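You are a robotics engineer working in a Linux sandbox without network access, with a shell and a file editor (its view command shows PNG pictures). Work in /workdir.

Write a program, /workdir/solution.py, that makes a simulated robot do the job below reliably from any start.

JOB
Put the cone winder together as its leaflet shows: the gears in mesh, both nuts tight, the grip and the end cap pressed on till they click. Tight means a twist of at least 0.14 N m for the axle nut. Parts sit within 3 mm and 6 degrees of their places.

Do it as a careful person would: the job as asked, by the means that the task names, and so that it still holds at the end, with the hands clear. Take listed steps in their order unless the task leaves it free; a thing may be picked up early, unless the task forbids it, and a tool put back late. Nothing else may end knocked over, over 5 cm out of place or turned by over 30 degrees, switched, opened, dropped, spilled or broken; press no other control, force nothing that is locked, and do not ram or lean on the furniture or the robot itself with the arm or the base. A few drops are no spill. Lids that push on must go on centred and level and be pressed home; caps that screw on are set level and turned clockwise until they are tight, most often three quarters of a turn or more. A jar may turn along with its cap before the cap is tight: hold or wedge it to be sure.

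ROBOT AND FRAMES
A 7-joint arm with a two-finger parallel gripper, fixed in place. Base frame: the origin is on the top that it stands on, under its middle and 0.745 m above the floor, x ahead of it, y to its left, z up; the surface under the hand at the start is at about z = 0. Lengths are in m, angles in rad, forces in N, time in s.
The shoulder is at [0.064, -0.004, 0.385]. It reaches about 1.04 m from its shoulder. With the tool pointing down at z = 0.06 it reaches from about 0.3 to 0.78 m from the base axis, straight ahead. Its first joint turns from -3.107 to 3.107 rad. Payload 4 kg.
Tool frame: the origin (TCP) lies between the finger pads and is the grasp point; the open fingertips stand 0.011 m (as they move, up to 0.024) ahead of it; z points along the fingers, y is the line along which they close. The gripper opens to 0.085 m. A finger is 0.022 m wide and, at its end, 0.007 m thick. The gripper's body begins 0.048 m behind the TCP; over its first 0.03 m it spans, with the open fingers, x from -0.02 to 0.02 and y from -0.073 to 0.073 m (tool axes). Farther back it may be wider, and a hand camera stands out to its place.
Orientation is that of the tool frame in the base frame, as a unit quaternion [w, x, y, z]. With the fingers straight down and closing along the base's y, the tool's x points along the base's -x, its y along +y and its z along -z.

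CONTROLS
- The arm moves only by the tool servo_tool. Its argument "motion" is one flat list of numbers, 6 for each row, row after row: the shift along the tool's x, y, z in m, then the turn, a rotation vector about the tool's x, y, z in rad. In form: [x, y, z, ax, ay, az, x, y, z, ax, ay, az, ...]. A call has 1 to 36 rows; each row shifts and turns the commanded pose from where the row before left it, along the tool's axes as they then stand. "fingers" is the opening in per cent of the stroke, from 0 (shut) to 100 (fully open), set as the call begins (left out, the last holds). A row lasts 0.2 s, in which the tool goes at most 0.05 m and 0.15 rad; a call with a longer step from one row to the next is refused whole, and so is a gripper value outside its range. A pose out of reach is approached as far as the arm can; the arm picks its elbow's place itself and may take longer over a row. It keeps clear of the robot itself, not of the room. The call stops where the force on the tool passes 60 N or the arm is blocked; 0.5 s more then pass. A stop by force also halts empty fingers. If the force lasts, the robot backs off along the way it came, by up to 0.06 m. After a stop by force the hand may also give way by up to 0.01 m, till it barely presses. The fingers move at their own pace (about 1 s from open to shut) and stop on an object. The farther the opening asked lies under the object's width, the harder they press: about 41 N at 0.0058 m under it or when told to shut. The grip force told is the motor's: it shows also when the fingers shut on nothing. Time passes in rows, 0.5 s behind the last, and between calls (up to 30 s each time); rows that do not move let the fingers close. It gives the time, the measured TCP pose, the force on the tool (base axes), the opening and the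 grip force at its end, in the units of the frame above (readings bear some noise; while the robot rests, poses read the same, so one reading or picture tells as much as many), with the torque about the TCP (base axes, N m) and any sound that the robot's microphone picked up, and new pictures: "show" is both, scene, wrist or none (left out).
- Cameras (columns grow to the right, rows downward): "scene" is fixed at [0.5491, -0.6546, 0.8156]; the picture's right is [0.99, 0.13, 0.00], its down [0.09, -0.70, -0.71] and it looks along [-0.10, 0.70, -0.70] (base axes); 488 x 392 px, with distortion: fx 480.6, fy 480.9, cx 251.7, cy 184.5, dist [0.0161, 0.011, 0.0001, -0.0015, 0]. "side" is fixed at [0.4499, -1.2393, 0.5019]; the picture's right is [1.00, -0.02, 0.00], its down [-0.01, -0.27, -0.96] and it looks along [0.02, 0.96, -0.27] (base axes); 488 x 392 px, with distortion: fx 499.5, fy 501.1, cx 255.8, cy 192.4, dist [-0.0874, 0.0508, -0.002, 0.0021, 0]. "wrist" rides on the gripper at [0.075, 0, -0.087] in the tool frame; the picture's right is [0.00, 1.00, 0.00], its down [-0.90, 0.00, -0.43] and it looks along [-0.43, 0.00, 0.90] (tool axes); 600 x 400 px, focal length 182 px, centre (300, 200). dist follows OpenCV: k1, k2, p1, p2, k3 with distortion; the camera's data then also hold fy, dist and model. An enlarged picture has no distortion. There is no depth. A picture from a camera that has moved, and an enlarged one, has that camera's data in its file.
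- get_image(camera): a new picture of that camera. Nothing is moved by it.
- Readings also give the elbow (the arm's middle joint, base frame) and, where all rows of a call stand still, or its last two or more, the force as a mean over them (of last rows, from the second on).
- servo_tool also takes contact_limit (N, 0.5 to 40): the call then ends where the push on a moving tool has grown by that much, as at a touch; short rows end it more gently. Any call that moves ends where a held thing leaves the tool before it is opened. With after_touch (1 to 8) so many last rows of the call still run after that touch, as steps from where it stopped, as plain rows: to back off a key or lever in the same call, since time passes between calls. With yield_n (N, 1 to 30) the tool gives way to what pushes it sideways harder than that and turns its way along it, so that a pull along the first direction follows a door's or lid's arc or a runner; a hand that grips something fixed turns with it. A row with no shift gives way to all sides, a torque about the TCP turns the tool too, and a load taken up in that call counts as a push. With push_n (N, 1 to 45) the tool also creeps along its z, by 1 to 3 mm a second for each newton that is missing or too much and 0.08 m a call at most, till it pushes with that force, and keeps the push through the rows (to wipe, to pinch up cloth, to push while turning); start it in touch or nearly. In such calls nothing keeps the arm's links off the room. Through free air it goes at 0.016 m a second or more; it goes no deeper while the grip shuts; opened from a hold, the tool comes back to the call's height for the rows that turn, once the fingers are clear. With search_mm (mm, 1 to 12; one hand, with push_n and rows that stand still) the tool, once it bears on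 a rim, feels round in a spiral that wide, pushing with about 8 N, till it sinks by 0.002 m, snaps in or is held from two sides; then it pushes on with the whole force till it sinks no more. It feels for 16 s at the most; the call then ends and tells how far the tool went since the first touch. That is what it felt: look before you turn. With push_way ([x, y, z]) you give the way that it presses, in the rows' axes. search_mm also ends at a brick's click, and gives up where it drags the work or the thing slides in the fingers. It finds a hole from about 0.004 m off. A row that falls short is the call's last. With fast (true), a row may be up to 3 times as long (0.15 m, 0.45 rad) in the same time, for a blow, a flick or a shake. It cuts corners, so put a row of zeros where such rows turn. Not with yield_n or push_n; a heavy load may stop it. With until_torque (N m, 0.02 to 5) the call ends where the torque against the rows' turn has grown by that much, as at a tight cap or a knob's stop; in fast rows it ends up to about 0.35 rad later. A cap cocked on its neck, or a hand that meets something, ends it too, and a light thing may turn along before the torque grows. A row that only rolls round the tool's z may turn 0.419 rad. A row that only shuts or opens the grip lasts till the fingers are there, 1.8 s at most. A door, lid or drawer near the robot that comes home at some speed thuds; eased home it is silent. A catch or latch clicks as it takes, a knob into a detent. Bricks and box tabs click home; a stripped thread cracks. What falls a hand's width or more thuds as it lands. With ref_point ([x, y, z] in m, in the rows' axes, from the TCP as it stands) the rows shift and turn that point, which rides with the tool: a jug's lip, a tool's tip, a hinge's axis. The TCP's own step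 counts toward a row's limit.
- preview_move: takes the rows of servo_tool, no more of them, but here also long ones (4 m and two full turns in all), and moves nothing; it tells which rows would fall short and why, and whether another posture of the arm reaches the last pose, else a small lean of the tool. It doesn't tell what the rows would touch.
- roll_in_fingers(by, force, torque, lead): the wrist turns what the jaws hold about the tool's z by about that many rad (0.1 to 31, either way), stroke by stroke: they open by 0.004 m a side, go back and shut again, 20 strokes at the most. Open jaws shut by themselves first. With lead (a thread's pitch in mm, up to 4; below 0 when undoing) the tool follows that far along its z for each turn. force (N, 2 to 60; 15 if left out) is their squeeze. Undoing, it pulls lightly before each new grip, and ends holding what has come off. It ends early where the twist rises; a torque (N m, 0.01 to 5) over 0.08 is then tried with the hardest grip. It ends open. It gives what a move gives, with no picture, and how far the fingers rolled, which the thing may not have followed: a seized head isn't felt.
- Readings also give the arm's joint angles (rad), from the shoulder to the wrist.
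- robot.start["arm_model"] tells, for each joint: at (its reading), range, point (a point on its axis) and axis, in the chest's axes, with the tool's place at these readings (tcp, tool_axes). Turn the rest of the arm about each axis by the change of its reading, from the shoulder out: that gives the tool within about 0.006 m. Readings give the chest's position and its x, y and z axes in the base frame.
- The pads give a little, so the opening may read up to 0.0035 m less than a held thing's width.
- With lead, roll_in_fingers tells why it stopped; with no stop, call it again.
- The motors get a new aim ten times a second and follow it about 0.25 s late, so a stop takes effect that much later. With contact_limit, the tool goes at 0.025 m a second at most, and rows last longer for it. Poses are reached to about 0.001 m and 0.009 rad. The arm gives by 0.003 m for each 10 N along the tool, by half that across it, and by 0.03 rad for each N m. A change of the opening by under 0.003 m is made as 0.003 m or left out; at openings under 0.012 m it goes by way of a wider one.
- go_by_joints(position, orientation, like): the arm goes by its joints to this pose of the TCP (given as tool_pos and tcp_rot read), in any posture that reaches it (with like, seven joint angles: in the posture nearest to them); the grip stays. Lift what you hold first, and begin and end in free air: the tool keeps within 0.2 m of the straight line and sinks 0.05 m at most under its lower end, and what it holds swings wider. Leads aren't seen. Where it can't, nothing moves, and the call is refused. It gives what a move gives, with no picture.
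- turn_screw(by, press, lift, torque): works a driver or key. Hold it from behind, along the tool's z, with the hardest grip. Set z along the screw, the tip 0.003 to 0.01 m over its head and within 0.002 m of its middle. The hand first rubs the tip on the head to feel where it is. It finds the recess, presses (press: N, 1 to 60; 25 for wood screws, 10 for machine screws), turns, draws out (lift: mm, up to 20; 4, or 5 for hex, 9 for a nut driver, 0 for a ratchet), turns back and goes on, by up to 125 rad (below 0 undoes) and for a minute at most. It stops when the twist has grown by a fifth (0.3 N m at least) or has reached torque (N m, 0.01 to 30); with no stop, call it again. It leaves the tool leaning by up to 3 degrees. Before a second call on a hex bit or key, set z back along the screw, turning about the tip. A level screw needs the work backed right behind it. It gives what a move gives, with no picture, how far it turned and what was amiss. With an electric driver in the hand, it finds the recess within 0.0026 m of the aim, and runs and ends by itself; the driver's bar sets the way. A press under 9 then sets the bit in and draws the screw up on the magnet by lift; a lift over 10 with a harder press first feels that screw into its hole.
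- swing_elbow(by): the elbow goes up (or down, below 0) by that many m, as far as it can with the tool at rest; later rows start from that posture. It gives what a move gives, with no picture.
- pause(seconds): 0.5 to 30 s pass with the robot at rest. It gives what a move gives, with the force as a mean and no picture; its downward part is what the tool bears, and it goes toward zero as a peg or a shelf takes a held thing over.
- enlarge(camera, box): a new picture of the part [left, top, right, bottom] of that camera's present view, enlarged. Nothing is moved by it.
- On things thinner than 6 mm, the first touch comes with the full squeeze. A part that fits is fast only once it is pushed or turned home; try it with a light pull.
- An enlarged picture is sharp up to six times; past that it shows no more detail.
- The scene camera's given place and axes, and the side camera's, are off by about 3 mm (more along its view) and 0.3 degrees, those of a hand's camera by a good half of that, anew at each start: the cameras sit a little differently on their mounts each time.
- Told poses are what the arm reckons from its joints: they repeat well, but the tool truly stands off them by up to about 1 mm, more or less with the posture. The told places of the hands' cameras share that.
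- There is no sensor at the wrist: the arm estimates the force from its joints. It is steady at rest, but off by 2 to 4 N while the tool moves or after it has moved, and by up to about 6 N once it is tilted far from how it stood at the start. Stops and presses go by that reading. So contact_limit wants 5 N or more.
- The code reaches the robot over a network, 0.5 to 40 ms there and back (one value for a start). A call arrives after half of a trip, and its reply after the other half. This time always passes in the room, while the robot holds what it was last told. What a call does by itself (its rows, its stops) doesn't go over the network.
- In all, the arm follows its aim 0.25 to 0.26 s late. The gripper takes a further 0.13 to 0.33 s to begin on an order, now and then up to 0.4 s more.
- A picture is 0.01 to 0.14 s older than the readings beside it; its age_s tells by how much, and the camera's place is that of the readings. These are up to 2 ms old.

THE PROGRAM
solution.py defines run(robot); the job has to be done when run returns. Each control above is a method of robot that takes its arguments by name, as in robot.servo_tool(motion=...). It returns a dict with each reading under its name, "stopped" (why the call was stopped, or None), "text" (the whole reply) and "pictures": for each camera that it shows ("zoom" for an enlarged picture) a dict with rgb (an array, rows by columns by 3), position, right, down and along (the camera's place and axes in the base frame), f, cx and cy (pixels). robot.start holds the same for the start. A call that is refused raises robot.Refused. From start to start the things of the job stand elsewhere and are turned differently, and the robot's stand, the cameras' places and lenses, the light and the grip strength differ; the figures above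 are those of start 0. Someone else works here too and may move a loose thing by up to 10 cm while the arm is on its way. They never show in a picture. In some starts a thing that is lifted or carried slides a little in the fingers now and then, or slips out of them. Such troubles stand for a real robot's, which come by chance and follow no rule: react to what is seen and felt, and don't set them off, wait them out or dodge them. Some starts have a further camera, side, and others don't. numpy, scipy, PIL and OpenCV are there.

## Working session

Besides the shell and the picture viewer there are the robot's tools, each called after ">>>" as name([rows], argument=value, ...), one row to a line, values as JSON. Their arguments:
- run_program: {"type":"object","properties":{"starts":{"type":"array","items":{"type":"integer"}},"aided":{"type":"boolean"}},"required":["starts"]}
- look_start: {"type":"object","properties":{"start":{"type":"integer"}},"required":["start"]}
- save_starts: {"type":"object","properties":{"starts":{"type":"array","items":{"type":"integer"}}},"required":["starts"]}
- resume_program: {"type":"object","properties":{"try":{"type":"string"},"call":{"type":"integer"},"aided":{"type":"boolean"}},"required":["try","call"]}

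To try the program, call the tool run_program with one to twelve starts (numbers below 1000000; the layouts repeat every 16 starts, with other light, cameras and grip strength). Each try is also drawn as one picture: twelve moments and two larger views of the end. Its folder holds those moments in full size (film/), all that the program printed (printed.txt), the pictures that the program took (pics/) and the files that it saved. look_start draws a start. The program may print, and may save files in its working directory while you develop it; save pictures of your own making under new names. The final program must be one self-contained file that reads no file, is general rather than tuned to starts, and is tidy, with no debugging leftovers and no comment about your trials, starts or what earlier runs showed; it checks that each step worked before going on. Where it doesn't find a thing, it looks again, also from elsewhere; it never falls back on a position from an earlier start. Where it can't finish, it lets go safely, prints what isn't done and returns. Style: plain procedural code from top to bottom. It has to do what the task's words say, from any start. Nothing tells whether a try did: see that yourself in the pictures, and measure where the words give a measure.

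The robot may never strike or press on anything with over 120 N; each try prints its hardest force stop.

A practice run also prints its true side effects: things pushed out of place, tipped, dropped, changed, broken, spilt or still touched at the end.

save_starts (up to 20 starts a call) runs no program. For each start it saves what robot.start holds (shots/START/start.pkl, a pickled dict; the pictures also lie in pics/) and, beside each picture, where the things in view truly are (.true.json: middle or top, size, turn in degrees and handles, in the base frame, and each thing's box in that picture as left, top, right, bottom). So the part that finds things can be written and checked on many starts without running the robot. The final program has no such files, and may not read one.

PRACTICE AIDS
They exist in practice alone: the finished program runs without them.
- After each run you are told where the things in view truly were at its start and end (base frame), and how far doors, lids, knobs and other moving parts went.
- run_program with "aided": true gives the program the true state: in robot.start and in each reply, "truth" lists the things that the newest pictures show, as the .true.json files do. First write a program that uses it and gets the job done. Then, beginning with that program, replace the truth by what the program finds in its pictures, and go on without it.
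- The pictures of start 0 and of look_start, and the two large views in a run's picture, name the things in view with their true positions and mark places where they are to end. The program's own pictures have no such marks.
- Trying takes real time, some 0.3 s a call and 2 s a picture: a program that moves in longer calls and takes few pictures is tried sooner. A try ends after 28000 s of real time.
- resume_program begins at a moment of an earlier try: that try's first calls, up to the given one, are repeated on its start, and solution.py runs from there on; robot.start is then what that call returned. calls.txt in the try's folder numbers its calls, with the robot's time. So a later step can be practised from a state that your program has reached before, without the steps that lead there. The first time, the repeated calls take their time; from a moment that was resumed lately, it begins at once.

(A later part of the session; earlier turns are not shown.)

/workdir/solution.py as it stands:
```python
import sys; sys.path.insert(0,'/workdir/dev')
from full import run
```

```bash
cd /workdir && cat build.py && cat src/00*.py src/1*.py src/2*.py src/3*.py 2>/dev/null
```

```text
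"""python3 build.py final | dev NAME : builds /workdir/dev/lib.py from src and writes solution.py"""
import glob,sys,re
s=''.join(open(f).read() for f in sorted(glob.glob('/workdir/src/*.py')))
s=s.rstrip('\n')+'\n'
open('/workdir/dev/lib.py','w').write(s)
if len(sys.argv)>1 and sys.argv[1]=='final': open('/workdir/solution.py','w').write(s)
elif len(sys.argv)>2: open('/workdir/solution.py','w').write(f"import sys; sys.path.insert(0,'/workdir/dev')\nfrom {sys.argv[2]} import run\n")
"""Puts the cone winder together as its leaflet shows.

The hand camera finds the base board and the loose parts by matching the outlines of
their models to its pictures. Each part is then picked up, measured in the fingers and
lowered on to its pin, and every step is checked by feel and by sight.

Poses are 4 x 4 matrices in the base frame. A part's own origin is the middle of its
underside; the board's is its middle at table height, with y towards the leaflet.
"""
from types import SimpleNamespace

import cv2
import numpy as np
from numpy.linalg import inv, norm
from scipy.optimize import least_squares
from scipy.spatial import Delaunay, cKDTree
from scipy.spatial.transform import Rotation

MM = 0.001
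PI = np.pi

# What the program knows at present about the robot and the things on the table.
now = SimpleNamespace()


# ---------------------------------------------------------------- poses

def pose(place=(0, 0, 0), turn=(0, 0, 0)):
    T = np.eye(4)
    T[:3, :3] = cv2.Rodrigues(np.array(turn, float))[0]
    T[:3, 3] = place
    return T


def level(place=(0, 0, 0), yaw=0.0):
    return pose(place, (0, 0, yaw))


def spun(T, angle):
    return T @ level(yaw=angle)


def raised(T, height):
    return pose((0, 0, height)) @ T


def apply(T, points):
    return np.asarray(points) @ T[:3, :3].T + T[:3, 3]


def turn_of(T):
    return Rotation.from_matrix(T[:3, :3]).as_rotvec()


def yaw_of(T):
    """The bearing of a pose's x axis, read from its y axis, which stays level in a tilt."""
    return np.arctan2(-T[0, 1], T[1, 1])


def lean_of(T):
    return np.arccos(np.clip(T[2, 2], -1, 1))


def apart(A, B):
    return norm(A[:2, 3] - B[:2, 3])


def hand_pose(place, yaw, tilt=0.0):
    """The fingers down, the camera's side towards `yaw`, tilted about the line they close along."""
    return level(place, yaw) @ pose(turn=(PI, 0, 0)) @ pose(turn=(0, tilt, 0))


def heading(angle):
    return np.array([np.cos(angle), np.sin(angle), 0.0])


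def wrap(angle, period=2 * PI):
    return (angle + period / 2) % period - period / 2


# ---------------------------------------------------------------- shapes (drawn in mm)

def lathe(profile, at=(0, 0), sides=32):
    """A turned shape, as rings of points, from a list of (radius, height)."""
    a = np.arange(sides) * 2 * PI / sides
    rings = [np.c_[at[0] + r * np.cos(a), at[1] + r * np.sin(a), 0 * a + z] for r, z in profile]
    return np.array(rings) * MM


def prism(corners, foot, top):
    rim = np.array(corners, float)
    core = rim.mean(0) + (rim - rim.mean(0)) * 0.01
    rings = ((core, foot), (rim, foot), (rim, top), (core, top))
    return np.array([np.c_[ring, np.full(len(rim), z)] for ring, z in rings]) * MM


def block(x, y, foot, top, at=(0, 0)):
    return prism(np.array([(-x, -y), (x, -y), (x, y), (-x, y)]) + at, foot, top)


def gear(teeth, top):
    pitch = 1.6 * teeth
    flank = [(pitch - 3.55, 2.4), (pitch - 0.2, 2.25), (pitch + 3.05, 0.85)]
    tooth = [(r, -half) for r, half in flank] + flank[::-1]
    angles = np.arange(teeth) * 2 * PI / teeth
    return prism([r * heading(a + half / r)[:2] for a in angles for r, half in tooth], 0, top)


def stepped_pin(at, shoulder, top):
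    return lathe([(4, 18), (4, shoulder - 0.6), (3.4, shoulder), (3, shoulder),
                  (3, top - 1), (2, top), (0.1, top)], at, 24)


def solid(*shapes, spacing=1.5 * MM):
    """A model for matching: its faces, and points along its edges with the faces beside them."""
    quads, normals, edges = [], [], []
    for V in shapes:
        W = np.roll(V, -1, 1)
        Q = np.stack([V[:-1], W[:-1], W[1:], V[1:]], 2)
        N = np.cross(Q[:, :, 2] - Q[:, :, 0], Q[:, :, 3] - Q[:, :, 1])
        N /= norm(N, axis=-1, keepdims=True) + 1e-15
        quads.append(Q.reshape(-1, 4, 3))
        normals.append(N.reshape(-1, 3))
        edges.append(np.stack([V[1:-1], W[1:-1], N[:-1], N[1:]], 2).reshape(-1, 4, 3))
        edges.append(np.stack([V[:-1], V[1:], np.roll(N, 1, 1), N], 2).reshape(-1, 4, 3))
    E = np.concatenate(edges)
    E = E[np.sum(E[:, 2] * E[:, 3], 1) < 0.99999]
    length = norm(E[:, 1] - E[:, 0], axis=1)
    count = np.maximum(1, np.round(length / spacing)).astype(int)
    share = np.concatenate([(np.arange(n) + 0.5) / n for n in count])[:, None]
    E, length, count = (np.repeat(v, count, 0) for v in (E, length, count))
    return SimpleNamespace(
        quads=np.concatenate(quads), normals=np.concatenate(normals),
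        points=E[:, 0] + share * (E[:, 1] - E[:, 0]), along=(E[:, 1] - E[:, 0]) / length[:, None],
        faces=E[:, 2:], length=length / count, crease=np.sum(E[:, 2] * E[:, 3], 1) < 0.8)


def skin(*shapes, spacing=4 * MM):
    """Points spread over the surface of shapes, for measuring clearances."""
    points = []
    for V in shapes:
        W = np.roll(V, -1, 1)
        for a, b, c, d in np.stack([V[:-1], W[:-1], V[1:], W[1:]], 2).reshape(-1, 4, 3):
            u = np.linspace(0, 1, 2 + int(max(norm(b - a), norm(d - c)) / spacing))[:, None, None]
            v = np.linspace(0, 1, 2 + int(norm(c - a) / spacing))[:, None]
            points.append(((a + (b - a) * u) * (1 - v) + (c + (d - c) * u) * v).reshape(-1, 3))
    points = np.concatenate(points)
    return points[np.unique(np.round(points / spacing), axis=0, return_index=True)[1]]


# ---------------------------------------------------------------- the kit

AXLE_1, AXLE_2, AXLE_3 = (-88, 0), (-7.4, 0), (44.2, 0)
ROLLER_PIN, DOWELS, CRANK_PIN = (112, -30), (112, 27), (-37, 0)

PINS = [stepped_pin(AXLE_1, 53.5, 64.3), stepped_pin(AXLE_2, 53.5, 64.3),
        lathe([(4, 18), (4, 65.6), (2.8, 66.8), (0.1, 66.8)], AXLE_3, 24),
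        stepped_pin(ROLLER_PIN, 43.2, 51.7)]
PINS += [lathe([(3, 18), (3, 29.5), (2, 30.5), (0.1, 30.5)], np.add(DOWELS, (0, y)), 24)
         for y in (-11, 11)]
SCREWS = [lathe([(4.5, 17), (4.5, 17.6), (3.5, 18.6), (0.1, 18.6)], (x, y), 24)
          for x in (-138.2, 138.2) for y in (-48.15, 48.15)]
BOARD_MODEL = solid(*PINS, *SCREWS)
SLAB_MODEL = solid(block(150, 60, 0, 18), spacing=4 * MM)
BOARD_SKIN = skin(block(150, 60, 0, 18), *PINS)

# The leaflet leans back from its foot edge, which is its origin.
LEAFLET_LEAN = 0.471
LEAFLET_MODEL = solid(apply(pose(turn=(-LEAFLET_LEAN, 0, 0)), block(210, 0.5, 0, 297)), spacing=5 * MM)

PIN_ON_CRANK = lathe([(4, 12), (4, 35), (3, 36), (0.1, 36)], CRANK_PIN, 24)
PIN_ON_CRANK_MODEL = solid(PIN_ON_CRANK)
GUIDE_EYE = apply(pose((0, 0, 0.0963), (0, PI / 2, 0)), lathe(
    [(7.85 + 2.67 * np.cos(a), 2.67 * np.sin(a)) for a in np.linspace(-PI, PI, 13)], sides=24))
GUIDE_HOLES = [lathe([(3.5, 16.22), (3.4, 16.22), (3.4, 15)], (0, y), 16) for y in (-11, 11)]


def kind_of(name, shapes, tint, shows, width, reach, waist, count=1, repeats=0, squeeze=7, proud=0):
    """A kind of part, of which the kit has `count`. Its tint is its colour against the table's,
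    and it `shows` that share of its edges in a picture. The fingertips go down to `reach` mm above
    its underside; the pads bear at its `waist`, `width` mm apart, and close by `squeeze` mm more.
    Its outline `repeats` so often in a full turn (0: it is round). It stands `proud` of its seat
    by so many mm until it is pressed or screwed home."""
    points = skin(*shapes)
    height, radius = max(shape[..., 2].max() for shape in shapes), norm(points[:, :2], axis=1).max()
    return SimpleNamespace(
        name=name, model=solid(*shapes), skin=points, tint=np.array(tint), shows=shows,
        width=width * MM, reach=reach * MM, waist=waist * MM, count=count, repeats=repeats,
        squeeze=squeeze * MM, proud=proud * MM, height=height, radius=radius,
        size=max(height, 2 * radius), middle=np.array([0, 0, points[:, 2].mean()]))


COLLAR = kind_of(
    "collar", [lathe([(4.25, 5), (4.25, 0), (9.2, 0), (10, 0.8), (10, 9.2), (9.2, 10), (4.25, 10), (4.25, 5)])],
    tint=(0.03, 0.01, 0.45), shows=0.82, width=20, reach=2.5, waist=5, count=3)
CRANK = kind_of(
    "crank gear", [gear(32, 12), lathe([(15, 12), (15, 24), (4.2, 24), (4.2, 12)]), PIN_ON_CRANK],
    tint=(0.1, -0.17, 0.3), shows=0.48, width=30, reach=14, waist=19, repeats=32)
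IDLER = kind_of(
    "idler gear", [gear(18, 12), lathe([(12, 12), (12, 24), (4.25, 24), (4.25, 12)])],
    tint=(0.33, -0.21, -0.45), shows=0.43, width=24, reach=14, waist=12, repeats=18)
NUT = kind_of(
    "nut", [lathe([(3.2, 6), (3.2, 0), (7, 0), (7, 4.5), (11, 4.5), (11, 12.4), (10.4, 13), (3.2, 13), (3.2, 6)])],
    tint=(0.22, -0.85, -0.2), shows=0.78, width=22, reach=3.5, waist=8.5, count=2, proud=6.5)
GRIP = kind_of(
    "grip", [lathe([(4.3, 20), (4.3, 0), (8.3, 0), (8.3, 24), (11.2, 35.5), (11.2, 38), (10.4, 44),
                    (9.2, 46.7), (6.8, 48), (0.1, 48)])],
    tint=(0.96, -0.17, -0.65), shows=0.78, width=23, reach=20, waist=37, proud=1.5)
SPINDLE = kind_of(
    "spindle", [gear(14, 14), lathe([(0.1, 15.6), (27.2, 15.6), (27.2, 19.2), (22.6, 19.2),
                                     (12.75, 94.7), (8.1, 99.2), (0.1, 99.2)])],
    tint=(0.17, -0.28, 0.05), shows=0.55, width=34.6, reach=60, waist=62, repeats=14)
ROLLER = kind_of(
    "roller", [lathe([(4.15, 12), (4.15, 0), (12.2, 0), (13, 0.8), (13, 7.2), (9.2, 9.5), (9.2, 14.5),
                      (13, 16.8), (13, 23.2), (12.2, 24), (4.15, 24), (4.15, 12)])],
    tint=(-0.34, 0.21, -0.3), shows=0.68, width=26, reach=3, waist=12)
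CAP = kind_of(
    "end cap", [lathe([(3.5, 8), (3.5, 0), (9, 0), (9, 11), (8.55, 12.05), (7.5, 12.5), (0.1, 12.5)])],
    tint=(0.02, 0.02, -0.85), shows=0.8, width=18, reach=2.5, waist=6, proud=1.5)
GUIDE = kind_of(
    "yarn guide", [block(10.9, 19.8, 0, 16.2), block(6.8, 6.7, 16.2, 86.8), GUIDE_EYE, *GUIDE_HOLES],
    tint=(0.4, -0.26, -0.9), shows=0.62, width=13.6, reach=45, waist=58, repeats=2)
CONE = kind_of(
    "cone", [lathe([(21.5, 15), (23.4, 0), (25.4, 0), (10.5, 110.3), (8.4, 110.3), (10.4, 95)])],
    tint=(-0.19, -0.33, -0.4), shows=0.7, width=29, reach=80, waist=82, squeeze=3.5)
KINDS = [CRANK, CONE, SPINDLE, IDLER, GUIDE, GRIP, ROLLER, NUT, COLLAR, CAP]  # the largest first


def part_of(kind, T, merit, on_table):
    """A part at pose T. It is `on_table` if it stands there upright."""
    return SimpleNamespace(kind=kind, T=T, merit=merit, on_table=on_table, fitted=False, width=kind.width)


def lowest(part):
    return apply(part.T, part.kind.model.points)[:, 2].min()

# ---------------------------------------------------------------- matching models to pictures

def pixels(picture, points):
    seen = apply(inv(picture.T), points)
    return seen[..., :2] / np.maximum(seen[..., 2:], 1e-3) * picture.f + picture.centre


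def inside(picture, uv, margin):
    return (uv > margin).all(-1) & (uv < np.array(picture.rgb.shape[1::-1]) - 1 - margin).all(-1)


def sample(image, uv):
    uv = uv.astype(np.float32)
    return cv2.remap(image, uv[..., 0], uv[..., 1], cv2.INTER_LINEAR)


def hidden(model, eye, points):
    """Which points the model hides from the eye; all in the model's own frame."""
    height = np.sum((eye - model.quads[:, 0]) * model.normals, 1)
    front = height > 0
    quads, rays = model.quads[front] - eye, points - eye
    sides = np.cross(quads, np.roll(quads, -1, 1))
    hit = rays @ model.normals[front].T + height[front] < -0.3 * MM
    for k in range(4):
        hit &= rays @ sides[:, k].T <= 0
    return hit.any(1)


def outline(model, T, picture, covers=()):
    """The edge points of a model at pose T that a picture shows: where they are on the model
    and in the picture, their normals there, and the length in pixels that each stands for."""
    eye = picture.T[:3, 3]
    own_eye = apply(inv(T), eye)
    facing = np.einsum("ijk,ik->ij", model.faces, own_eye - model.points) > 0
    i = np.flatnonzero((facing[:, 0] != facing[:, 1]) | (facing[:, 0] & model.crease))
    i = i[inside(picture, pixels(picture, apply(T, model.points[i])), 3)]
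    for cover, U in [*picture.fingers, *covers, (model, T)]:
        i = i[~hidden(cover, apply(inv(U), eye), apply(inv(U) @ T, model.points[i]))]
    points = model.points[i]
    uv = pixels(picture, apply(T, points))
    step = (pixels(picture, apply(T, points + 1e-4 * model.along[i])) - uv) * 1e4
    scale = norm(step, axis=1) + 1e-9
    return SimpleNamespace(points=points, uv=uv, weight=scale * model.length[i],
                           normal=np.c_[-step[:, 1], step[:, 0]] / scale[:, None])


def contrast(picture, uv, normal, blur):
    """How steeply the picture changes at uv (edge points by trials), across and along the edge."""
    if blur not in picture.slopes:
        image = cv2.GaussianBlur(np.sqrt(picture.rgb.astype(np.float32) + 4), (0, 0), blur)
        picture.slopes[blur] = [cv2.Sobel(image, cv2.CV_32F, *way, scale=blur / 8)
                                for way in ((1, 0), (0, 1))]
    gx, gy = (sample(slope, uv) for slope in picture.slopes[blur])
    nx, ny = normal.T[:, :, None, None].astype(np.float32)
    return norm(gx * nx + gy * ny, axis=-1), norm(gy * nx - gx * ny, axis=-1)


def best_shift(picture, edge, reach, step=2.0, blur=1.5):
    """The best agreement (up to 1) of an outline with the picture's edges within `reach`
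    pixels, and the shift that gives it."""
    if len(edge.uv) < 8:
        return 0.0, np.zeros(2)
    some = slice(None, None, len(edge.uv) // (150 if reach else 2000) + 1)
    steps = np.arange(-reach, reach + 0.1, step)
    shifts = np.stack(np.meshgrid(steps, steps), -1).reshape(-1, 2)
    across, along = contrast(picture, edge.uv[some, None] + shifts, edge.normal[some], blur)
    agreement = (across ** 2 - along ** 2) / (across ** 2 + along ** 2 + 0.12 ** 2)
    score = np.average(agreement * (0.6 + 0.4 * across / (across + 0.6)), 0, edge.weight[some])
    return score.max(), shifts[np.argmax(score)]


def match_score(model, T, picture, covers=()):
    return best_shift(picture, outline(model, T, picture, covers), 0, blur=1.2)[0]


def nearest_edges(picture, uv, normal, reach):
    """The nearest edge along each normal, in pixels, and how far it can be trusted."""
    steps = np.arange(-reach - 0.5, reach + 0.6, 0.5)
    across, along = contrast(picture, uv[:, None] + steps[:, None] * normal[:, None], normal, 1.0)
    before, here, after = across[:, :-2], across[:, 1:-1], across[:, 2:]
    peak = (here >= before) & (here > after) & (here > 1.5 * along[:, 1:-1])
    merit = peak * here / (here + 0.25) * np.exp(-(steps[1:-1] / reach) ** 2)
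    best = np.arange(len(uv)), np.argmax(merit, 1)
    a, b, c = before[best], here[best], after[best]
    offset = steps[1:-1][best[1]] + 0.25 * np.clip((a - c) / (a - 2 * b + c - 1e-9), -1, 1)
    return offset, (merit[best] > 0) * b ** 2 / (b ** 2 + 0.15 ** 2)


def fit(model, T, pictures, spread, covers=(), search=0, reaches=(5, 3, 2.5), frame=None):
    """Draws a model's pose T to the edges in the pictures. `spread` tells how far it may be off
    along and about the axes of `frame`; six more numbers do the same for the camera's mount.
    Returns the pose, its score and the correction of the mount."""
    frame = pose(T[:3, 3]) if frame is None else frame
    spread = np.r_[spread, np.zeros(12 - len(spread))]
    free = np.eye(12)[spread > 0] * spread

    def corrected(x):
        change = x @ free
        moved = frame @ pose(change[:3], change[3:6]) @ inv(frame) @ T
        return moved, pose(change[6:9], change[9:])

    def as_seen(x):
        moved, mount = corrected(x)
        return [p.eye @ inv(p.eye @ mount) @ moved for p in pictures]

    def misfit(x):
        misses = np.concatenate([
            trust * np.sum((pixels(picture, apply(U, edge.points)) - edge.uv) * edge.normal, 1)
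            for picture, U, (edge, trust) in zip(pictures, as_seen(x), found)])
        soft = np.sign(misses) * reach / 3 * np.sqrt(np.log1p((misses * 3 / reach) ** 2))
        return np.r_[soft, 2 * x]

    x = np.zeros(len(free))
    for reach in reaches:
        found = []
        for picture, U in zip(pictures, as_seen(x)):
            edge, trust = outline(model, U, picture, covers), 0.0
            if len(edge.uv) >= 8:
                if search:
                    edge.uv = edge.uv + best_shift(picture, edge, search)[1]
                offset, trust = nearest_edges(picture, edge.uv, edge.normal, reach)
                edge.uv = edge.uv + offset[:, None] * edge.normal
            found.append((edge, np.sqrt(trust * np.minimum(edge.weight, 6) / 6)))
        x, search = least_squares(misfit, x, max_nfev=10, method="lm").x, 0
    score = np.mean([match_score(model, U, p, covers) for p, U in zip(pictures, as_seen(x))])
    moved, mount = corrected(x)
    return moved, score, mount
```

```bash
cd /workdir && cat src/40*.py src/50*.py src/60*.py
```

```text
# ---------------------------------------------------------------- the arm

SHOULDER = np.array([0.06, 0.0, 0.385])
UPPER_ARM, FOREARM, WRIST_TO_TCP = 0.4208, 0.3143, 0.3095
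FULL_GAP = 0.085
OVER_PARTS, OVER_LEAFLETS = 0.125, 0.29


class Slipped(Exception):
    """The held part has left the fingers."""


def tool():
    w, x, y, z = now.reading["tcp_rot"]
    return pose(now.reading["tool_pos"], Rotation.from_quat([x, y, z, w]).as_rotvec())


def bearing_of(point):
    return np.arctan2(point[1] - SHOULDER[1], point[0] - SHOULDER[0])


def fingertip(gap):
    """How far the fingertips stand ahead of the TCP at an opening."""
    return np.sqrt(0.0571 ** 2 - (gap / 2 - 0.005) ** 2) - 0.0325


def hand_skin(gap):
    """Points on the fingers, the gripper, the camera and the wrist, in the tool frame."""
    tip, half = fingertip(gap), gap / 2
    rib = np.array([(0.011, half, tip), (0.011, half + 0.007, tip), (0.011, half + 0.013, tip - 0.007),
                    (0.014, half + 0.014, tip - 0.037), (0.015, half + 0.033, tip - 0.045),
                    (0.02, 0.066 + gap / 12, -0.07), (0.02, 0.06 + gap / 6, -0.09)])
    rib = np.concatenate([np.linspace(a, b, 2 + int(norm(b - a) / 0.005)) for a, b in zip(rib, rib[1:])])
    points = [rib * (x, y, 1) for x in (-1, -0.5, 0, 0.5, 1) for y in (-1, 1)]
    for back, front, side, z in ((0.04, 0.097, 0.015, -0.08), (-0.055, -0.03, 0.02, -0.08),
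                                 (-0.02, 0.02, 0.03, -0.048), (0.03, 0.075, 0.048, -0.137)):
        points.append([(x, y, z) for x in np.arange(back, front + 0.004, 0.007)
                       for y in np.linspace(-side, side, 7)])
    for radius, z in ((0.04, -0.1), (0.047, -0.15), (0.047, -0.2), (0.05, -0.25), (0.06, -0.3)):
        points.append([radius * heading(a) + (0, 0, z) for a in np.arange(0, 2 * PI, 0.3)])
    return np.concatenate(points)


def forward(joints):
    """The tool's pose and the arm's Jacobian at these joint angles."""
    arm = now.robot.start["arm_model"]
    T, axes = pose(now.robot.start["chest position"]), []
    for angle, point, axis in zip(np.subtract(joints, arm["at"]), arm["point"], arm["axis"]):
        axes.append((apply(T, point), T[:3, :3] @ axis))
        T = T @ pose(point, np.multiply(axis, angle)) @ pose(np.negative(point))
    end = pose(arm["tcp"])
    end[:3, :3] = np.transpose(arm["tool_axes"])
    T = T @ end
    points, axes = np.array(axes).transpose(1, 0, 2)
    return T, np.c_[np.cross(axes, T[:3, 3] - points), axes].T


def rough_posture(T):
    """Joint angles for T with the elbow straight over the arm's line; None if it is too near or far."""
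    wrist = apply(T, (0, 0, -WRIST_TO_TCP)) - SHOULDER
    span, bearing = norm(wrist), np.arctan2(wrist[1], wrist[0])
    if not 0.25 < span < 0.73:
        return None
    shoulder = np.arccos(wrist[2] / span) - np.arccos(
        (UPPER_ARM ** 2 + span ** 2 - FOREARM ** 2) / (2 * UPPER_ARM * span))
    elbow = np.arccos((span ** 2 - UPPER_ARM ** 2 - FOREARM ** 2) / (2 * UPPER_ARM * FOREARM))
    pitch = np.arctan2(T[:3, 2] @ heading(bearing), T[2, 2]) % (2 * PI)
    roll = wrap(yaw_of(T) + PI - bearing)
    return np.array([bearing, shoulder, 0, elbow, 0, pitch - shoulder - elbow, roll])


def roughly_in_reach(T):
    joints = rough_posture(T)
    return joints is not None and 0.4 < joints[3] < 2.46 and abs(joints[6]) < 2.75


def posture(T):
    """Joint angles that reach T without flipping the wrist; None if there are none."""
    joints = rough_posture(T)
    for _ in range(0 if joints is None else 12):
        U, J = forward(joints)
        miss = np.r_[T[:3, 3] - U[:3, 3], turn_of(T @ inv(U))]
        if np.abs(miss).max() < 1e-3:
            return joints if np.all(np.abs(joints) < (3, 2.1, 1.2, 2.52, 1.5, 2, 3.03)) else None
        joints = joints + J.T @ np.linalg.solve(J @ J.T + 1e-5 * np.eye(6), miss)
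    return None


def rows_for(poses):
    steps = [inv(A) @ B for A, B in zip([now.aim, *poses], poses)]
    return [float(v) for step in steps for v in (*step[:3, 3], *turn_of(step))]


def holds():
    return now.reading["gripper_force"] > 1.5


def mislay(part):
    """Forgets where a part is, and notes that it has to be looked for near there."""
    now.parts = [other for other in now.parts if other is not part]
    now.mislaid.append((part.kind, apply(part.T, part.kind.middle) * (1, 1, 0)))


def note(reading):
    """Keeps the robot's newest reading, and with it the pose of the held part."""
    now.reading = reading
    now.clicked |= "snap" in str(reading.get("heard"))
    if now.held:
        now.held.T = tool() @ now.grasp
        if not holds():
            mislay(now.held)
            now.held, now.aim = None, tool()
            raise Slipped


def servo(poses, **options):
    """Takes the tool through poses. True if it got to the last one."""
    for first in range(0, len(poses), 36):
        some = poses[first:first + 36]
        note(now.robot.servo_tool(motion=rows_for(some), **options))
        now.aim = some[-1]
        if now.reading["stopped"] or "push_n" in options or norm((tool() - now.aim)[:3, 3]) > 0.006:
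            now.aim = tool()
            return False
    return True


def line_to(T, step):
    shift, turn = (T - now.aim)[:3, 3], turn_of(inv(now.aim) @ T)
    count = max(1, int(np.ceil(max(norm(shift) / step, norm(turn) / 0.12))))
    return [pose(shift * t) @ now.aim @ pose(turn=turn * t) for t in np.arange(1, count + 1) / count]


def move(T, step=0.03):
    return servo(line_to(T, step) + [T])


def feel_to(T, limit=8):
    """Goes slowly to T, or until the tool touches something. True if it got there."""
    if servo(line_to(T, 0.004) + [T], contact_limit=limit):
        return True
    now.aim[:3, :3] = T[:3, :3]
    return False


def would_reach(*poses):
    return "every row is in reach" in now.robot.preview_move(motion=rows_for(poses))["text"]


def set_fingers(gap):
    servo([now.aim], fingers=float(np.clip(gap / FULL_GAP * 100, 0, 100)))


def hop(T, joints):
    """Goes by the joints to T, in the given posture."""
    x, y, z, w = Rotation.from_matrix(T[:3, :3]).as_quat()
    try:
        note(now.robot.go_by_joints(position=T[:3, 3].tolist(), orientation=[w, x, y, z], like=joints.tolist()))
    except now.robot.Refused:
        return move(T)
    now.aim = tool() if now.reading["stopped"] else T
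    return not now.reading["stopped"]


def obstacles(but=None):
    """Everything known that the hand must keep clear of."""
    points = [apply(part.T, part.kind.skin) for part in now.parts
              if part is not but and part is not now.held]
    return cKDTree(np.concatenate([apply(now.board, BOARD_SKIN), *points]))


def gaps(tree, points, enough):
    """How far points are, up to `enough`, from obstacles and from the leaflet with the room under it."""
    x, y, z = np.moveaxis(apply(inv(now.leaflet), points), -1, 0)
    over_leaflet = np.max([z * np.sin(LEAFLET_LEAN) - y * np.cos(LEAFLET_LEAN), y - 0.195, z - 0.267], 0)
    leaflet = norm(np.maximum(0, [np.abs(x) - 0.21, over_leaflet]), axis=0)
    return np.minimum(tree.query(points, distance_upper_bound=enough)[0], np.minimum(leaflet, enough))


def clearance(tree, points, enough):
    return gaps(tree, points, enough).min()


def travel(T, headroom=OVER_PARTS):
    """Goes up, across and down to T, as low as is clear of everything. True if it got there."""
    start, tree = now.aim, obstacles()
    body = hand_skin(now.reading["finger_gap"])
    if now.held:
        body = np.r_[body, apply(now.grasp, now.held.kind.skin[::3])]
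    for height in np.arange(0.14, 0.46, 0.02):
        ends = [raised(U, max(0, height - U[2, 3])) for U in (start, T)]
        first, last = (posture(U) for U in ends)
        if last is None:
            continue
        first = np.array(now.reading["joint angles"]) if first is None else first
        count = 2 + int(np.max(np.abs(last - first) / ((0.03,) * 6 + (0.15,))))
        path = [(forward(joints)[0], joints) for joints in np.linspace(first, last, count)]
        swept = np.concatenate([apply(U, body) for U, _ in path])
        if swept[:, 2].min() > headroom and clearance(tree, swept, 0.02) >= 0.02:
            break
    else:
        return False
    if ends[0][2, 3] > start[2, 3] and not move(ends[0]):
        return False
    return all(hop(*leg) for leg in [*path[25:-5:25], (ends[1], last)]) and move(T)


# ---------------------------------------------------------------- the cameras

def picture_from(shot):
    T = pose(shot["position"])
    T[:3, :3] = np.transpose([shot["right"], shot["down"], shot["along"]])
    return SimpleNamespace(T=T, f=shot["f"], centre=np.array([shot["cx"], shot["cy"]]) - 0.5,
                           rgb=shot["rgb"], slopes={}, fingers=[])


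def snap(point, span):
    """An enlarged picture from the hand camera that shows `span` m around a point."""
    whole, hand = picture_from(now.robot.start["pictures"]["wrist"]), tool()
    whole.T = hand @ now.mount
    size = np.array(whole.rgb.shape[1::-1])
    half = size / 2 * np.clip(span / norm(point - whole.T[:3, 3]) * whole.f / size[1], 1 / 6, 1)
    middle = np.clip(pixels(whole, point), half, size - half)
    reply = now.robot.enlarge(camera="wrist", box=[*map(float, np.r_[middle - half, middle + half])])
    picture = picture_from(reply["pictures"]["zoom"])
    picture.T[:3, 3] -= now.camera_error[:3, 3]
    picture.T[:3, :3] = now.camera_error[:3, :3].T @ picture.T[:3, :3]
    picture.eye = whole.T @ now.mount_error
    picture.T = picture.eye @ inv(whole.T) @ picture.T
    gap = now.reading["finger_gap"] / MM
    tip = fingertip(gap * MM) / MM
    blocks = [block(12.5, 9, tip - 60, tip + 1.2, (0, side * (gap / 2 + 8.2))) for side in (-1, 1)]
    picture.hand, picture.fingers = hand, [(solid(*blocks, spacing=1), hand)]
    return picture


def close_up(part):
    kind = part.kind
    return snap(apply(part.T, kind.middle), max(2 * kind.radius, 0.6 * kind.height) + 0.028)


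def ground(centre, half, step, height=0.0):
    """A square grid of points at one height, rows along y."""
    marks = np.arange(-half, half, step)
    x, y = np.meshgrid(centre[0] + marks, centre[1] + marks)
    return np.stack([x, y, 0 * x + height], -1)


def in_view(picture, points):
    """Which points lie in the picture and, for the hand camera, ahead of the fingers."""
    seen = inside(picture, pixels(picture, points), 1)
    if picture.fingers:
        rays = (points - picture.eye[:3, 3]) @ picture.hand[:3, :3]
        seen &= rays[..., 0] > -0.55 * rays[..., 2]
    return seen


def look_down(point, height=0.32, turn=0.0):
    """Takes the hand camera over a point; for a near or far one the hand leans towards it."""
    bearing, distance = bearing_of(point), norm((point - SHOULDER)[:2])
    tilt = np.clip(2 * (distance - np.clip(distance, 0.28, 0.62)), -0.35, 0.4) * np.cos(turn)
    reach = np.clip(distance - 0.04 * np.cos(turn) - 0.2 * tilt, 0.26, 0.62 + 0.2 * abs(tilt))
    place = SHOULDER * (1, 1, 0) + reach * heading(bearing) + (0, 0, height)
    return travel(hand_pose(place, bearing + turn, tilt), OVER_LEAFLETS)


# ---------------------------------------------------------------- finding the board

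def board_guesses(picture, centre, half, step):
    """Where a picture shows an evenly warm-coloured slab of the board's size, best first."""
    points = ground(centre, half, step, 0.018)
    seen = in_view(picture, points)
    rgb = sample(picture.rgb, pixels(picture, points) * seen[..., None]).astype(np.float32) + 6
    warmth = np.clip(np.log(rgb[..., 0] ** 2 / rgb[..., 1] / rgb[..., 2]), 0, 1.5)
    warmth = np.where(seen, warmth, 0.5).astype(np.float32)
    patch, scores = ground((0, 0), 0.19, step), []
    yaws = np.radians(np.arange(0, 180, 3))
    for yaw in yaws:
        x, y, _ = np.abs(apply(level(yaw=-yaw), patch)).transpose(2, 0, 1)
        slab = (x < 0.15) & (y < 0.06)
        rim = (x < 0.175) & (y < 0.085) & ~slab
        mean, square, around = (cv2.filter2D(image, -1, np.float32(mask / mask.sum()))
                                for image, mask in ((warmth, slab), (warmth ** 2, slab), (warmth, rim)))
        scores.append(mean - around - np.sqrt(np.abs(square - mean ** 2)))
    best, yaw, guesses = np.max(scores, 0), yaws[np.argmax(scores, 0)], []
    while len(guesses) < 2 and best.max() > 0.1:
        cell = np.unravel_index(np.argmax(best), best.shape)
        guesses.append(level(points[cell] * (1, 1, 0), yaw[cell]))
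        best[norm(points - points[cell], axis=-1) < 0.15] = 0
    return guesses


def measure_board(guess):
    """Pictures the board's pins with the hand turned four ways. That gives the board's pose and
    the errors of the hand camera's told place. None if it is not the board."""
    centre = guess[:3, 3]
    now.camera_error = now.mount_error = pose()
    if not look_down(centre):
        return None
    guess = board_guesses(snap(centre, 0.45), centre, 0.25, 0.002)
    if not guess:
        return None
    board, hands, told, pictures = guess[0], [], [], []
    for turn, height in zip((np.arange(4) - 1.5) * PI / 2, (0.2, 0.125, 0.2, 0.125)):
        if not travel(hand_pose(raised(board, height)[:3, 3], bearing_of(board[:3, 3]) + turn)):
            return None
        hands.append(tool())
        told.append(picture_from(now.robot.get_image(camera="wrist")["pictures"]["wrist"]).T)
        pictures += [snap(apply(board, (x, 0, 0.035)), 0.13) for x in (-0.08, 0.08)]

    def average(poses):
        turn = Rotation.from_matrix([T[:3, :3] for T in poses]).mean().as_rotvec()
        return pose(np.mean([T[:3, 3] for T in poses], 0), turn)

    now.mount = average([inv(hand) @ camera for hand, camera in zip(hands, told)])
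    error = average([camera @ inv(hand @ now.mount) for hand, camera in zip(hands, told)])
    error[:3, 3] = np.mean([(camera - hand @ now.mount)[:3, 3] for hand, camera in zip(hands, told)], 0)
    for picture in pictures:
        picture.T[:3, 3] -= error[:3, 3]
        picture.T[:3, :3] = error[:3, :3].T @ picture.T[:3, :3]
    spread = [0.01, 0.01, 0, 0, 0, 0.05]
    board = max((fit(BOARD_MODEL, spun(board, yaw), pictures, spread, search=40, reaches=(6,))
                 for yaw in (0, PI)), key=lambda found: found[1])[0]
    board = fit(BOARD_MODEL, board, pictures, spread, search=16, reaches=(6,))[0]
    board, score, mount_error = fit(BOARD_MODEL, board, pictures, spread + [0.002] * 3 + [0.003] * 3,
                                    search=16, reaches=(6, 4, 3, 2.5))
    if score < 0.35:
        return None
    now.camera_error, now.mount_error = error, mount_error
    return board


def find_board():
    """Looks for the board in the scene camera's picture, then with the hand camera all round."""
    size = now.robot.start["pictures"]["scene"]["rgb"].shape
    for bearing in (None, 0.0, -0.9, 0.9, -1.8, 1.8):
        if bearing is None:
            reply = now.robot.enlarge(camera="scene", box=[0, 0, size[1], size[0]])
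            picture = picture_from(reply["pictures"]["zoom"])
        elif look_down(SHOULDER + 0.42 * heading(bearing), 0.42):
            picture = snap(tool()[:3, 3] * (1, 1, 0), 2.0)
        else:
            continue
        for guess in board_guesses(picture, SHOULDER, 0.9, 0.005):
            if 0.3 < norm((guess[:3, 3] - SHOULDER)[:2]) < 0.72:
                board = measure_board(guess)
                if board is not None:
                    return board
    raise RuntimeError("the base board was not found")
```

```bash
cd /workdir && cat src/70*.py src/75*.py
```

```text
# ---------------------------------------------------------------- finding the parts

LOOKOUTS = [(-0.22, -0.2), (0, -0.2), (0.22, -0.2), (0.22, 0.1), (0, 0.05), (-0.22, 0.1)]
CELL, UNSEEN, BARE, CLUTTER = 0.005, 0, 1, 2


def tints(rgb):
    """Red over green, blue over green and brightness, as logarithms."""
    red, green, blue = np.moveaxis(np.log(rgb.astype(np.float32) + 8), -1, 0)
    return np.stack([red - green, blue - green, (red + green + blue) / 3], -1)


def table_tint(picture):
    """The colour of the table round the board."""
    points = ground(now.board[:3, 3], 0.25, 0.005)
    x, y, _ = np.abs(apply(inv(now.board), points)).transpose(2, 0, 1)
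    beside = in_view(picture, points) & (x < 0.2) & (y > 0.07) & (y < 0.14)
    return np.median(sample(tints(picture.rgb), pixels(picture, points))[beside], 0)


def scale_of(picture):
    """Pixels to the metre at the table."""
    return picture.f * -picture.T[2, 2] / picture.T[2, 3]


def against_table(picture):
    """The picture's tints less those of the table around each pixel."""
    tint = tints(cv2.GaussianBlur(picture.rgb, (0, 0), 0.8)) - now.table
    grey = np.float32(norm(tint[..., :2], axis=-1) < 0.07) + 1e-4
    blur = 0.02 * scale_of(picture)
    tint[..., 2] -= (cv2.GaussianBlur(tint[..., 2] * grey, (0, 0), blur)
                     / cv2.GaussianBlur(grey, (0, 0), blur))
    return tint


def likeness(kind, tint):
    """How much each pixel looks like a kind of part, from 0 to 1."""
    hue, brightness = kind.tint[:2], kind.tint[2]
    depth = norm(hue)
    if depth < 0.1:
        plain = np.exp(-0.5 * (norm(tint[..., :2] - hue, axis=-1) / 0.08) ** 2)
        return plain * np.clip(2 * tint[..., 2] / brightness - 0.4, 0, 1)
    along, across = tint[..., :2] @ hue / depth, tint[..., :2] @ (-hue[1], hue[0]) / depth
    return np.exp(-0.5 * ((np.log(np.maximum(along / depth, 0.01)) / 0.5) ** 2
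                          + (across / (0.03 + 0.15 * depth)) ** 2
                          + ((tint[..., 2] - brightness) / 0.6) ** 2))


def silhouette(model, T, picture):
    mask = np.zeros(picture.rgb.shape[:2], np.uint8)
    for quad in np.round(np.clip(pixels(picture, apply(T, model.quads)), -9e3, 9e3)).astype(np.int32):
        cv2.fillConvexPoly(mask, quad, 1)
    return mask > 0


def cast(picture, uv, height):
    """The points at a height that pixels look at."""
    rays = np.concatenate([(uv - picture.centre) / picture.f, 1 + 0 * uv[..., :1]], -1) @ picture.T[:3, :3].T
    return picture.T[:3, 3] + rays * (height - picture.T[2, 3]) / np.minimum(rays[..., 2:], -1e-3)


def best_of(model, poses, picture, search, covers=()):
    """Of several poses, the one whose outline matches best, shifted level to its match."""
    score, shift, T = max(((*best_shift(picture, outline(model, T, picture, covers), search), T)
                           for T in poses), key=lambda found: found[0])
    middle = apply(T, model.points.mean(0))
    return pose(cast(picture, pixels(picture, middle) + shift, middle[2]) - middle) @ T, score


def spins(kind, T):
    """A pose turned about the part's axis in steps, over one repeat of its outline."""
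    if not kind.repeats:
        return [T]
    steps = 18 if kind is GUIDE else 8
    return [spun(T, a * 2 * PI / kind.repeats) for a in np.arange(steps) / steps - 0.5]


def of_kind(kind):
    return [part for part in now.parts if part.kind is kind]


def loose_parts(kind):
    return [part for part in of_kind(kind) if not part.fitted]


def covers_of(parts):
    return [(part.kind.model, part.T) for part in parts]


def near_covers(point, but=None):
    return covers_of(part for part in now.parts if part is not but and norm(part.T[:3, 3] - point) < 0.15)


def usable_pixels(picture, covers):
    """Where a picture shows the kit's end of the table, not hidden by the fingers, the leaflet or a cover."""
    rows, columns = np.indices(picture.rgb.shape[:2])
    points = cast(picture, np.stack([columns, rows], -1), 0)
    usable = in_view(picture, points) & (np.abs(apply(inv(now.board), points)).max(-1) < 0.44)
    for model, T in [(LEAFLET_MODEL, now.leaflet), *covers]:
        usable &= ~silhouette(model, T, picture)
    return usable


def grown(mask, by):
    return cv2.dilate(np.uint8(mask), np.ones((2 * int(by) + 1,) * 2)) > 0


def patches(alike, size, count):
    """The middles of patches of about `size` pixels' radius that stand out in a likeness, best first."""
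    blobs = cv2.GaussianBlur(alike, (0, 0), 0.5 * size) - cv2.GaussianBlur(alike, (0, 0), 1.5 * size)
    found = []
    while len(found) < count and blobs.max() > 0.08:
        row, column = np.unravel_index(np.argmax(blobs), blobs.shape)
        cv2.circle(blobs, (int(column), int(row)), int(2 * size), 0, -1)
        found.append(np.array([column, row]))
    return found


def patch_size(kind, picture):
    return scale_of(picture) * max(kind.radius, 0.2 * kind.height)


def colour_match(kind, T, picture, alike):
    """How much better the part's colour fills its silhouette than the rim round it."""
    shape = silhouette(kind.model, T, picture)
    rim = grown(shape, 0.004 * scale_of(picture)) & ~shape
    return alike[shape].mean() - alike[rim].mean() if shape.any() and rim.any() else 0.0


def sightings(kind, picture, tint, usable):
    """Where a picture shows parts of one kind standing on the table, each with a merit near 1 or more."""
    alike, size, found = np.float32(likeness(kind, tint) * usable), patch_size(kind, picture), []
    for uv in patches(alike, size, 8 if kind is COLLAR else 4):
        place = cast(picture, uv, 0.5 * kind.height) * (1, 1, 0)
        T, score = best_of(kind.model, spins(kind, level(place)), picture, 2 * int(0.4 * size + 2))
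        if score < 0.4 * kind.shows:
            continue
        spread = [0.005, 0.005, 0, 0, 0, 0.1 * (kind.repeats > 0)]
        T, score, _ = fit(kind.model, T, [picture], spread, reaches=(3, 2.5))
        if in_view(picture, apply(T, kind.skin)).mean() < 0.8:
            continue
        merit = score / kind.shows + 0.6 * colour_match(kind, T, picture, alike)
        if merit > 0.92 and usable[silhouette(kind.model, T, picture)].mean() > 0.5:
            found.append(part_of(kind, T, merit, on_table=True))
    return sorted(found, key=lambda part: -part.merit)


def is_gone(part, picture, usable):
    """Whether the picture has a clear view of a part's place, and the part isn't there."""
    kind = part.kind
    if not in_view(picture, apply(part.T, kind.skin)).all():
        return False
    if usable[silhouette(kind.model, part.T, picture)].mean() < 0.8:
        return False
    score = best_shift(picture, outline(kind.model, part.T, picture), 0.002 * scale_of(picture), 1)[0]
    return score < 0.55 * kind.shows


def take_stock(picture):
    """Brings the list of parts that stand on the table, and the map of it, up to date with a picture."""
    tint = against_table(picture)
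    standing = [part for part in now.parts if part.on_table]
    now.parts = [part for part in now.parts if not part.on_table]
    usable = usable_pixels(picture, [(SLAB_MODEL, now.board), *covers_of(now.parts)])
    for kind in KINDS:
        seen = sightings(kind, picture, tint, usable)
        for part in seen + [part for part in standing if part.kind is kind]:
            if any(apart(part.T, other.T) < kind.radius for other in now.parts if other is not now.held):
                continue
            if not any(part is new for new in seen) and is_gone(part, picture, usable):
                mislay(part)
            else:
                now.parts.append(part)
        for part in of_kind(kind):
            usable &= ~silhouette(kind.model, part.T, picture)

    seen = in_view(picture, now.ground)
    uv = np.round(pixels(picture, now.ground[seen])).astype(int)
    bare = norm(cv2.blur(tint, (3, 3))[..., :2], axis=-1) < 0.1
    state = np.where(bare, BARE, CLUTTER)[uv[:, 1], uv[:, 0]]
    covered = grown(~usable, 0.006 * scale_of(picture))[uv[:, 1], uv[:, 0]]
    now.map[seen] = np.where(covered, np.where(now.map[seen] == BARE, BARE, UNSEEN), state)


def survey():
    """Looks over the table round the board, for the leaflet and the loose parts."""
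    pictures = []
    for x, y in LOOKOUTS:
        point = apply(now.board, (x, y, 0))
        look_down(point)
        pictures.append(snap(point, 0.42))
    now.table = table_tint(pictures[-2])
    now.leaflet = fit(LEAFLET_MODEL, now.board @ pose((0, 0.148, 0)), pictures[-3:],
                      [0.02, 0.02, 0, 0, 0, 0.05], search=20, reaches=(6, 4, 3))[0]
    now.ground = ground(now.board[:3, 3], 0.5, CELL)
    now.map = np.full(now.ground.shape[:2], UNSEEN)
    for picture in pictures:
        take_stock(picture)
    now.foreign = cKDTree(np.r_[now.ground[now.map == CLUTTER], [(0, 0, 0)]])
    # The table's edges aren't known, but what lies between things that stand on it is table too.
    things = [apply(now.board, BOARD_SKIN), *(apply(part.T, part.kind.skin) for part in now.parts)]
    now.tabletop = Delaunay(np.concatenate(things)[::7, :2]).find_simplex(now.ground[..., :2]) >= 0


# ---------------------------------------------------------------- searching for moved and fallen parts

FLOORS = np.array([0, 18, 40]) * MM  # the table, the board and the face of a fitted gear
LEANS = ((0, 1), (0.25, 8), (0.5, 12), (0.85, 12), (1.65, 24), (PI, 1))  # each in so many directions


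def stray_colour(kind, picture):
    """How much each pixel looks like a kind of part, where no known part is. Small parts may
    lie on the fitted crank gear."""
    known = [part for part in now.parts if not (part.fitted and part.kind is CRANK and kind.size < 0.05)]
    return np.float32(likeness(kind, against_table(picture)) * usable_pixels(picture, covers_of(known)))


def stray_patches(kind, picture):
    """Where a picture shows patches of a part's colour that do not belong to the neighbouring kits."""
    found = patches(stray_colour(kind, picture), patch_size(kind, picture), 6)
    places = [cast(picture, uv, min(kind.radius, 0.02)) for uv in found]
    return [place for place in places
            if now.foreign.query_ball_point(place * (1, 1, 0), 0.012, return_length=True) < 6]


def crossing(eyes, points):
    """The point nearest to the lines from each eye through its point."""
    rays = [(point - eye) / norm(point - eye) for eye, point in zip(eyes, points)]
    across = [np.eye(3) - np.outer(ray, ray) for ray in rays]
    return np.linalg.lstsq(sum(across), sum(A @ eye for A, eye in zip(across, eyes)), rcond=None)[0]


def attitudes(kind, middle):
    """Poses that cover the ways in which a part may stand, lean or lie."""
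    turned = [level(middle, bearing) @ pose(turn=(0, lean, 0)) @ pose(-kind.middle)
              for lean, count in LEANS for bearing in np.arange(count) * 2 * PI / count]
    return [U for T in turned for U in spins(kind, T)[::2]]


def by_crank_pin(T, picture):
    """Turns the crank gear's pose by whole teeth till its pin is where the picture shows it."""
    return max((spun(T, tooth * PI / 16) for tooth in range(32)),
               key=lambda U: best_shift(picture, outline(PIN_ON_CRANK_MODEL, U, picture), 2, 1, 1.2)[0])


def how_it_lies(kind, pictures, middle):
    """The pose of a part that two pictures show near `middle`, and its merit."""
    covers = [(BOARD_MODEL, now.board), (SLAB_MODEL, now.board), *near_covers(middle)]
    alike = [stray_colour(kind, picture) for picture in pictures]

    def rough_score(T):
        edges = [outline(kind.model, T, picture) for picture in pictures]
        return sum(best_shift(picture, edge, 18, 3, 2.5)[0] for picture, edge in zip(pictures, edges))

    found = []
    for T in sorted(attitudes(kind, middle), key=rough_score)[-10:]:
        spread = [0.01] * 3 + [0.15, 0.15, 0.15 * (kind.repeats > 0)]
        frame = T @ pose(kind.middle)
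        T, score, _ = fit(kind.model, T, pictures, spread, covers, 18, (9, 7, 5, 3), frame)
        colour = np.mean([colour_match(kind, T, *view) for view in zip(pictures, alike)])
        length = sum(outline(kind.model, T, picture, covers).weight.sum() for picture in pictures)
        merit = score / kind.shows + 0.6 * colour
        found.append((length * (merit - 0.6), merit, T))
    _, merit, T = max(found, key=lambda choice: choice[0])
    return (by_crank_pin(T, pictures[0]) if kind is CRANK else T), merit


def inspect(kind, place):
    """Looks at a patch of a part's colour from two sides. If it is such a part, it is listed."""
    pictures, points = [], []
    for turn in (-1.3, 1.3, 0, 2.4):
        if len(pictures) < 2 and look_down(place + 0.06 * heading(bearing_of(place) + turn), turn=turn):
            seen = stray_patches(kind, snap(place, kind.size + 0.14))
            point = min(seen, key=lambda point: norm(point - place), default=None)
            if point is not None and norm(point - place) < 0.06:
                points.append(point)
                pictures.append(snap(point, 2.6 * kind.size))
    if len(pictures) < 2:
        return
    middle = crossing([picture.T[:3, 3] for picture in pictures], points)
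    if not -0.02 < middle[2] < 0.15:
        return
    part = part_of(kind, *how_it_lies(kind, pictures, middle), on_table=False)
    if merit_ok(part):
        if kind in (COLLAR, ROLLER) and lean_of(part.T) > 2.4:  # alike at both ends
            part.T = part.T @ pose((0, 0, kind.height), (PI, 0, 0))
        if lean_of(part.T) < 0.08 + 0.002 / kind.size:
            part.T = level(apply(part.T, kind.middle) - kind.middle, yaw_of(part.T))
        floor = FLOORS[np.argmin(np.abs(FLOORS - lowest(part)))]
        if abs(floor - lowest(part)) < 0.004:
            part.T = raised(part.T, floor - lowest(part))
        if lean_of(part.T) > 0.7:
            around_waist = kind.skin[np.abs(kind.skin[:, 2] - kind.waist) < 0.012]
            part.width = 2 * norm(around_waist[:, :2], axis=1).max()
        part.merit += 1  # a stray part may be in the way, so it is taken before the others
        now.parts.append(part)


def merit_ok(part):
    return part.merit > 0.85 and lowest(part) > -0.004


def search(kind, points, wanted):
    """Looks from over one point after another, until so many parts of a kind are known."""
    for point in points:
        if len(of_kind(kind)) < wanted and look_down(point):
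            picture = snap(point, 0.36)
            for place in stray_patches(kind, picture)[:3]:
                if len(of_kind(kind)) < wanted:
                    inspect(kind, place)
            take_stock(picture)


def find(kind):
    """The likeliest loose part of a kind. Parts that have gone astray are first looked for round
    where they were last; if none of the kind is known, the whole table is searched."""
    for _ in range(len(now.mislaid)):
        lost, place = now.mislaid.pop()
        search(lost, [place] + [place + 0.13 * heading(a * 2 * PI / 5) for a in range(5)], lost.count)
    grid = [apply(now.board, (x, y, 0)) for y in (0, -0.17, 0.2, -0.34) for x in (-0.11, 0.11, 0.32, -0.32)]
    search(kind, grid, len(of_kind(kind)) - len(loose_parts(kind)) + 1)
    if not loose_parts(kind):
        raise RuntimeError(f"the {kind.name} was not found")
    return max(loose_parts(kind), key=lambda part: part.merit)
```

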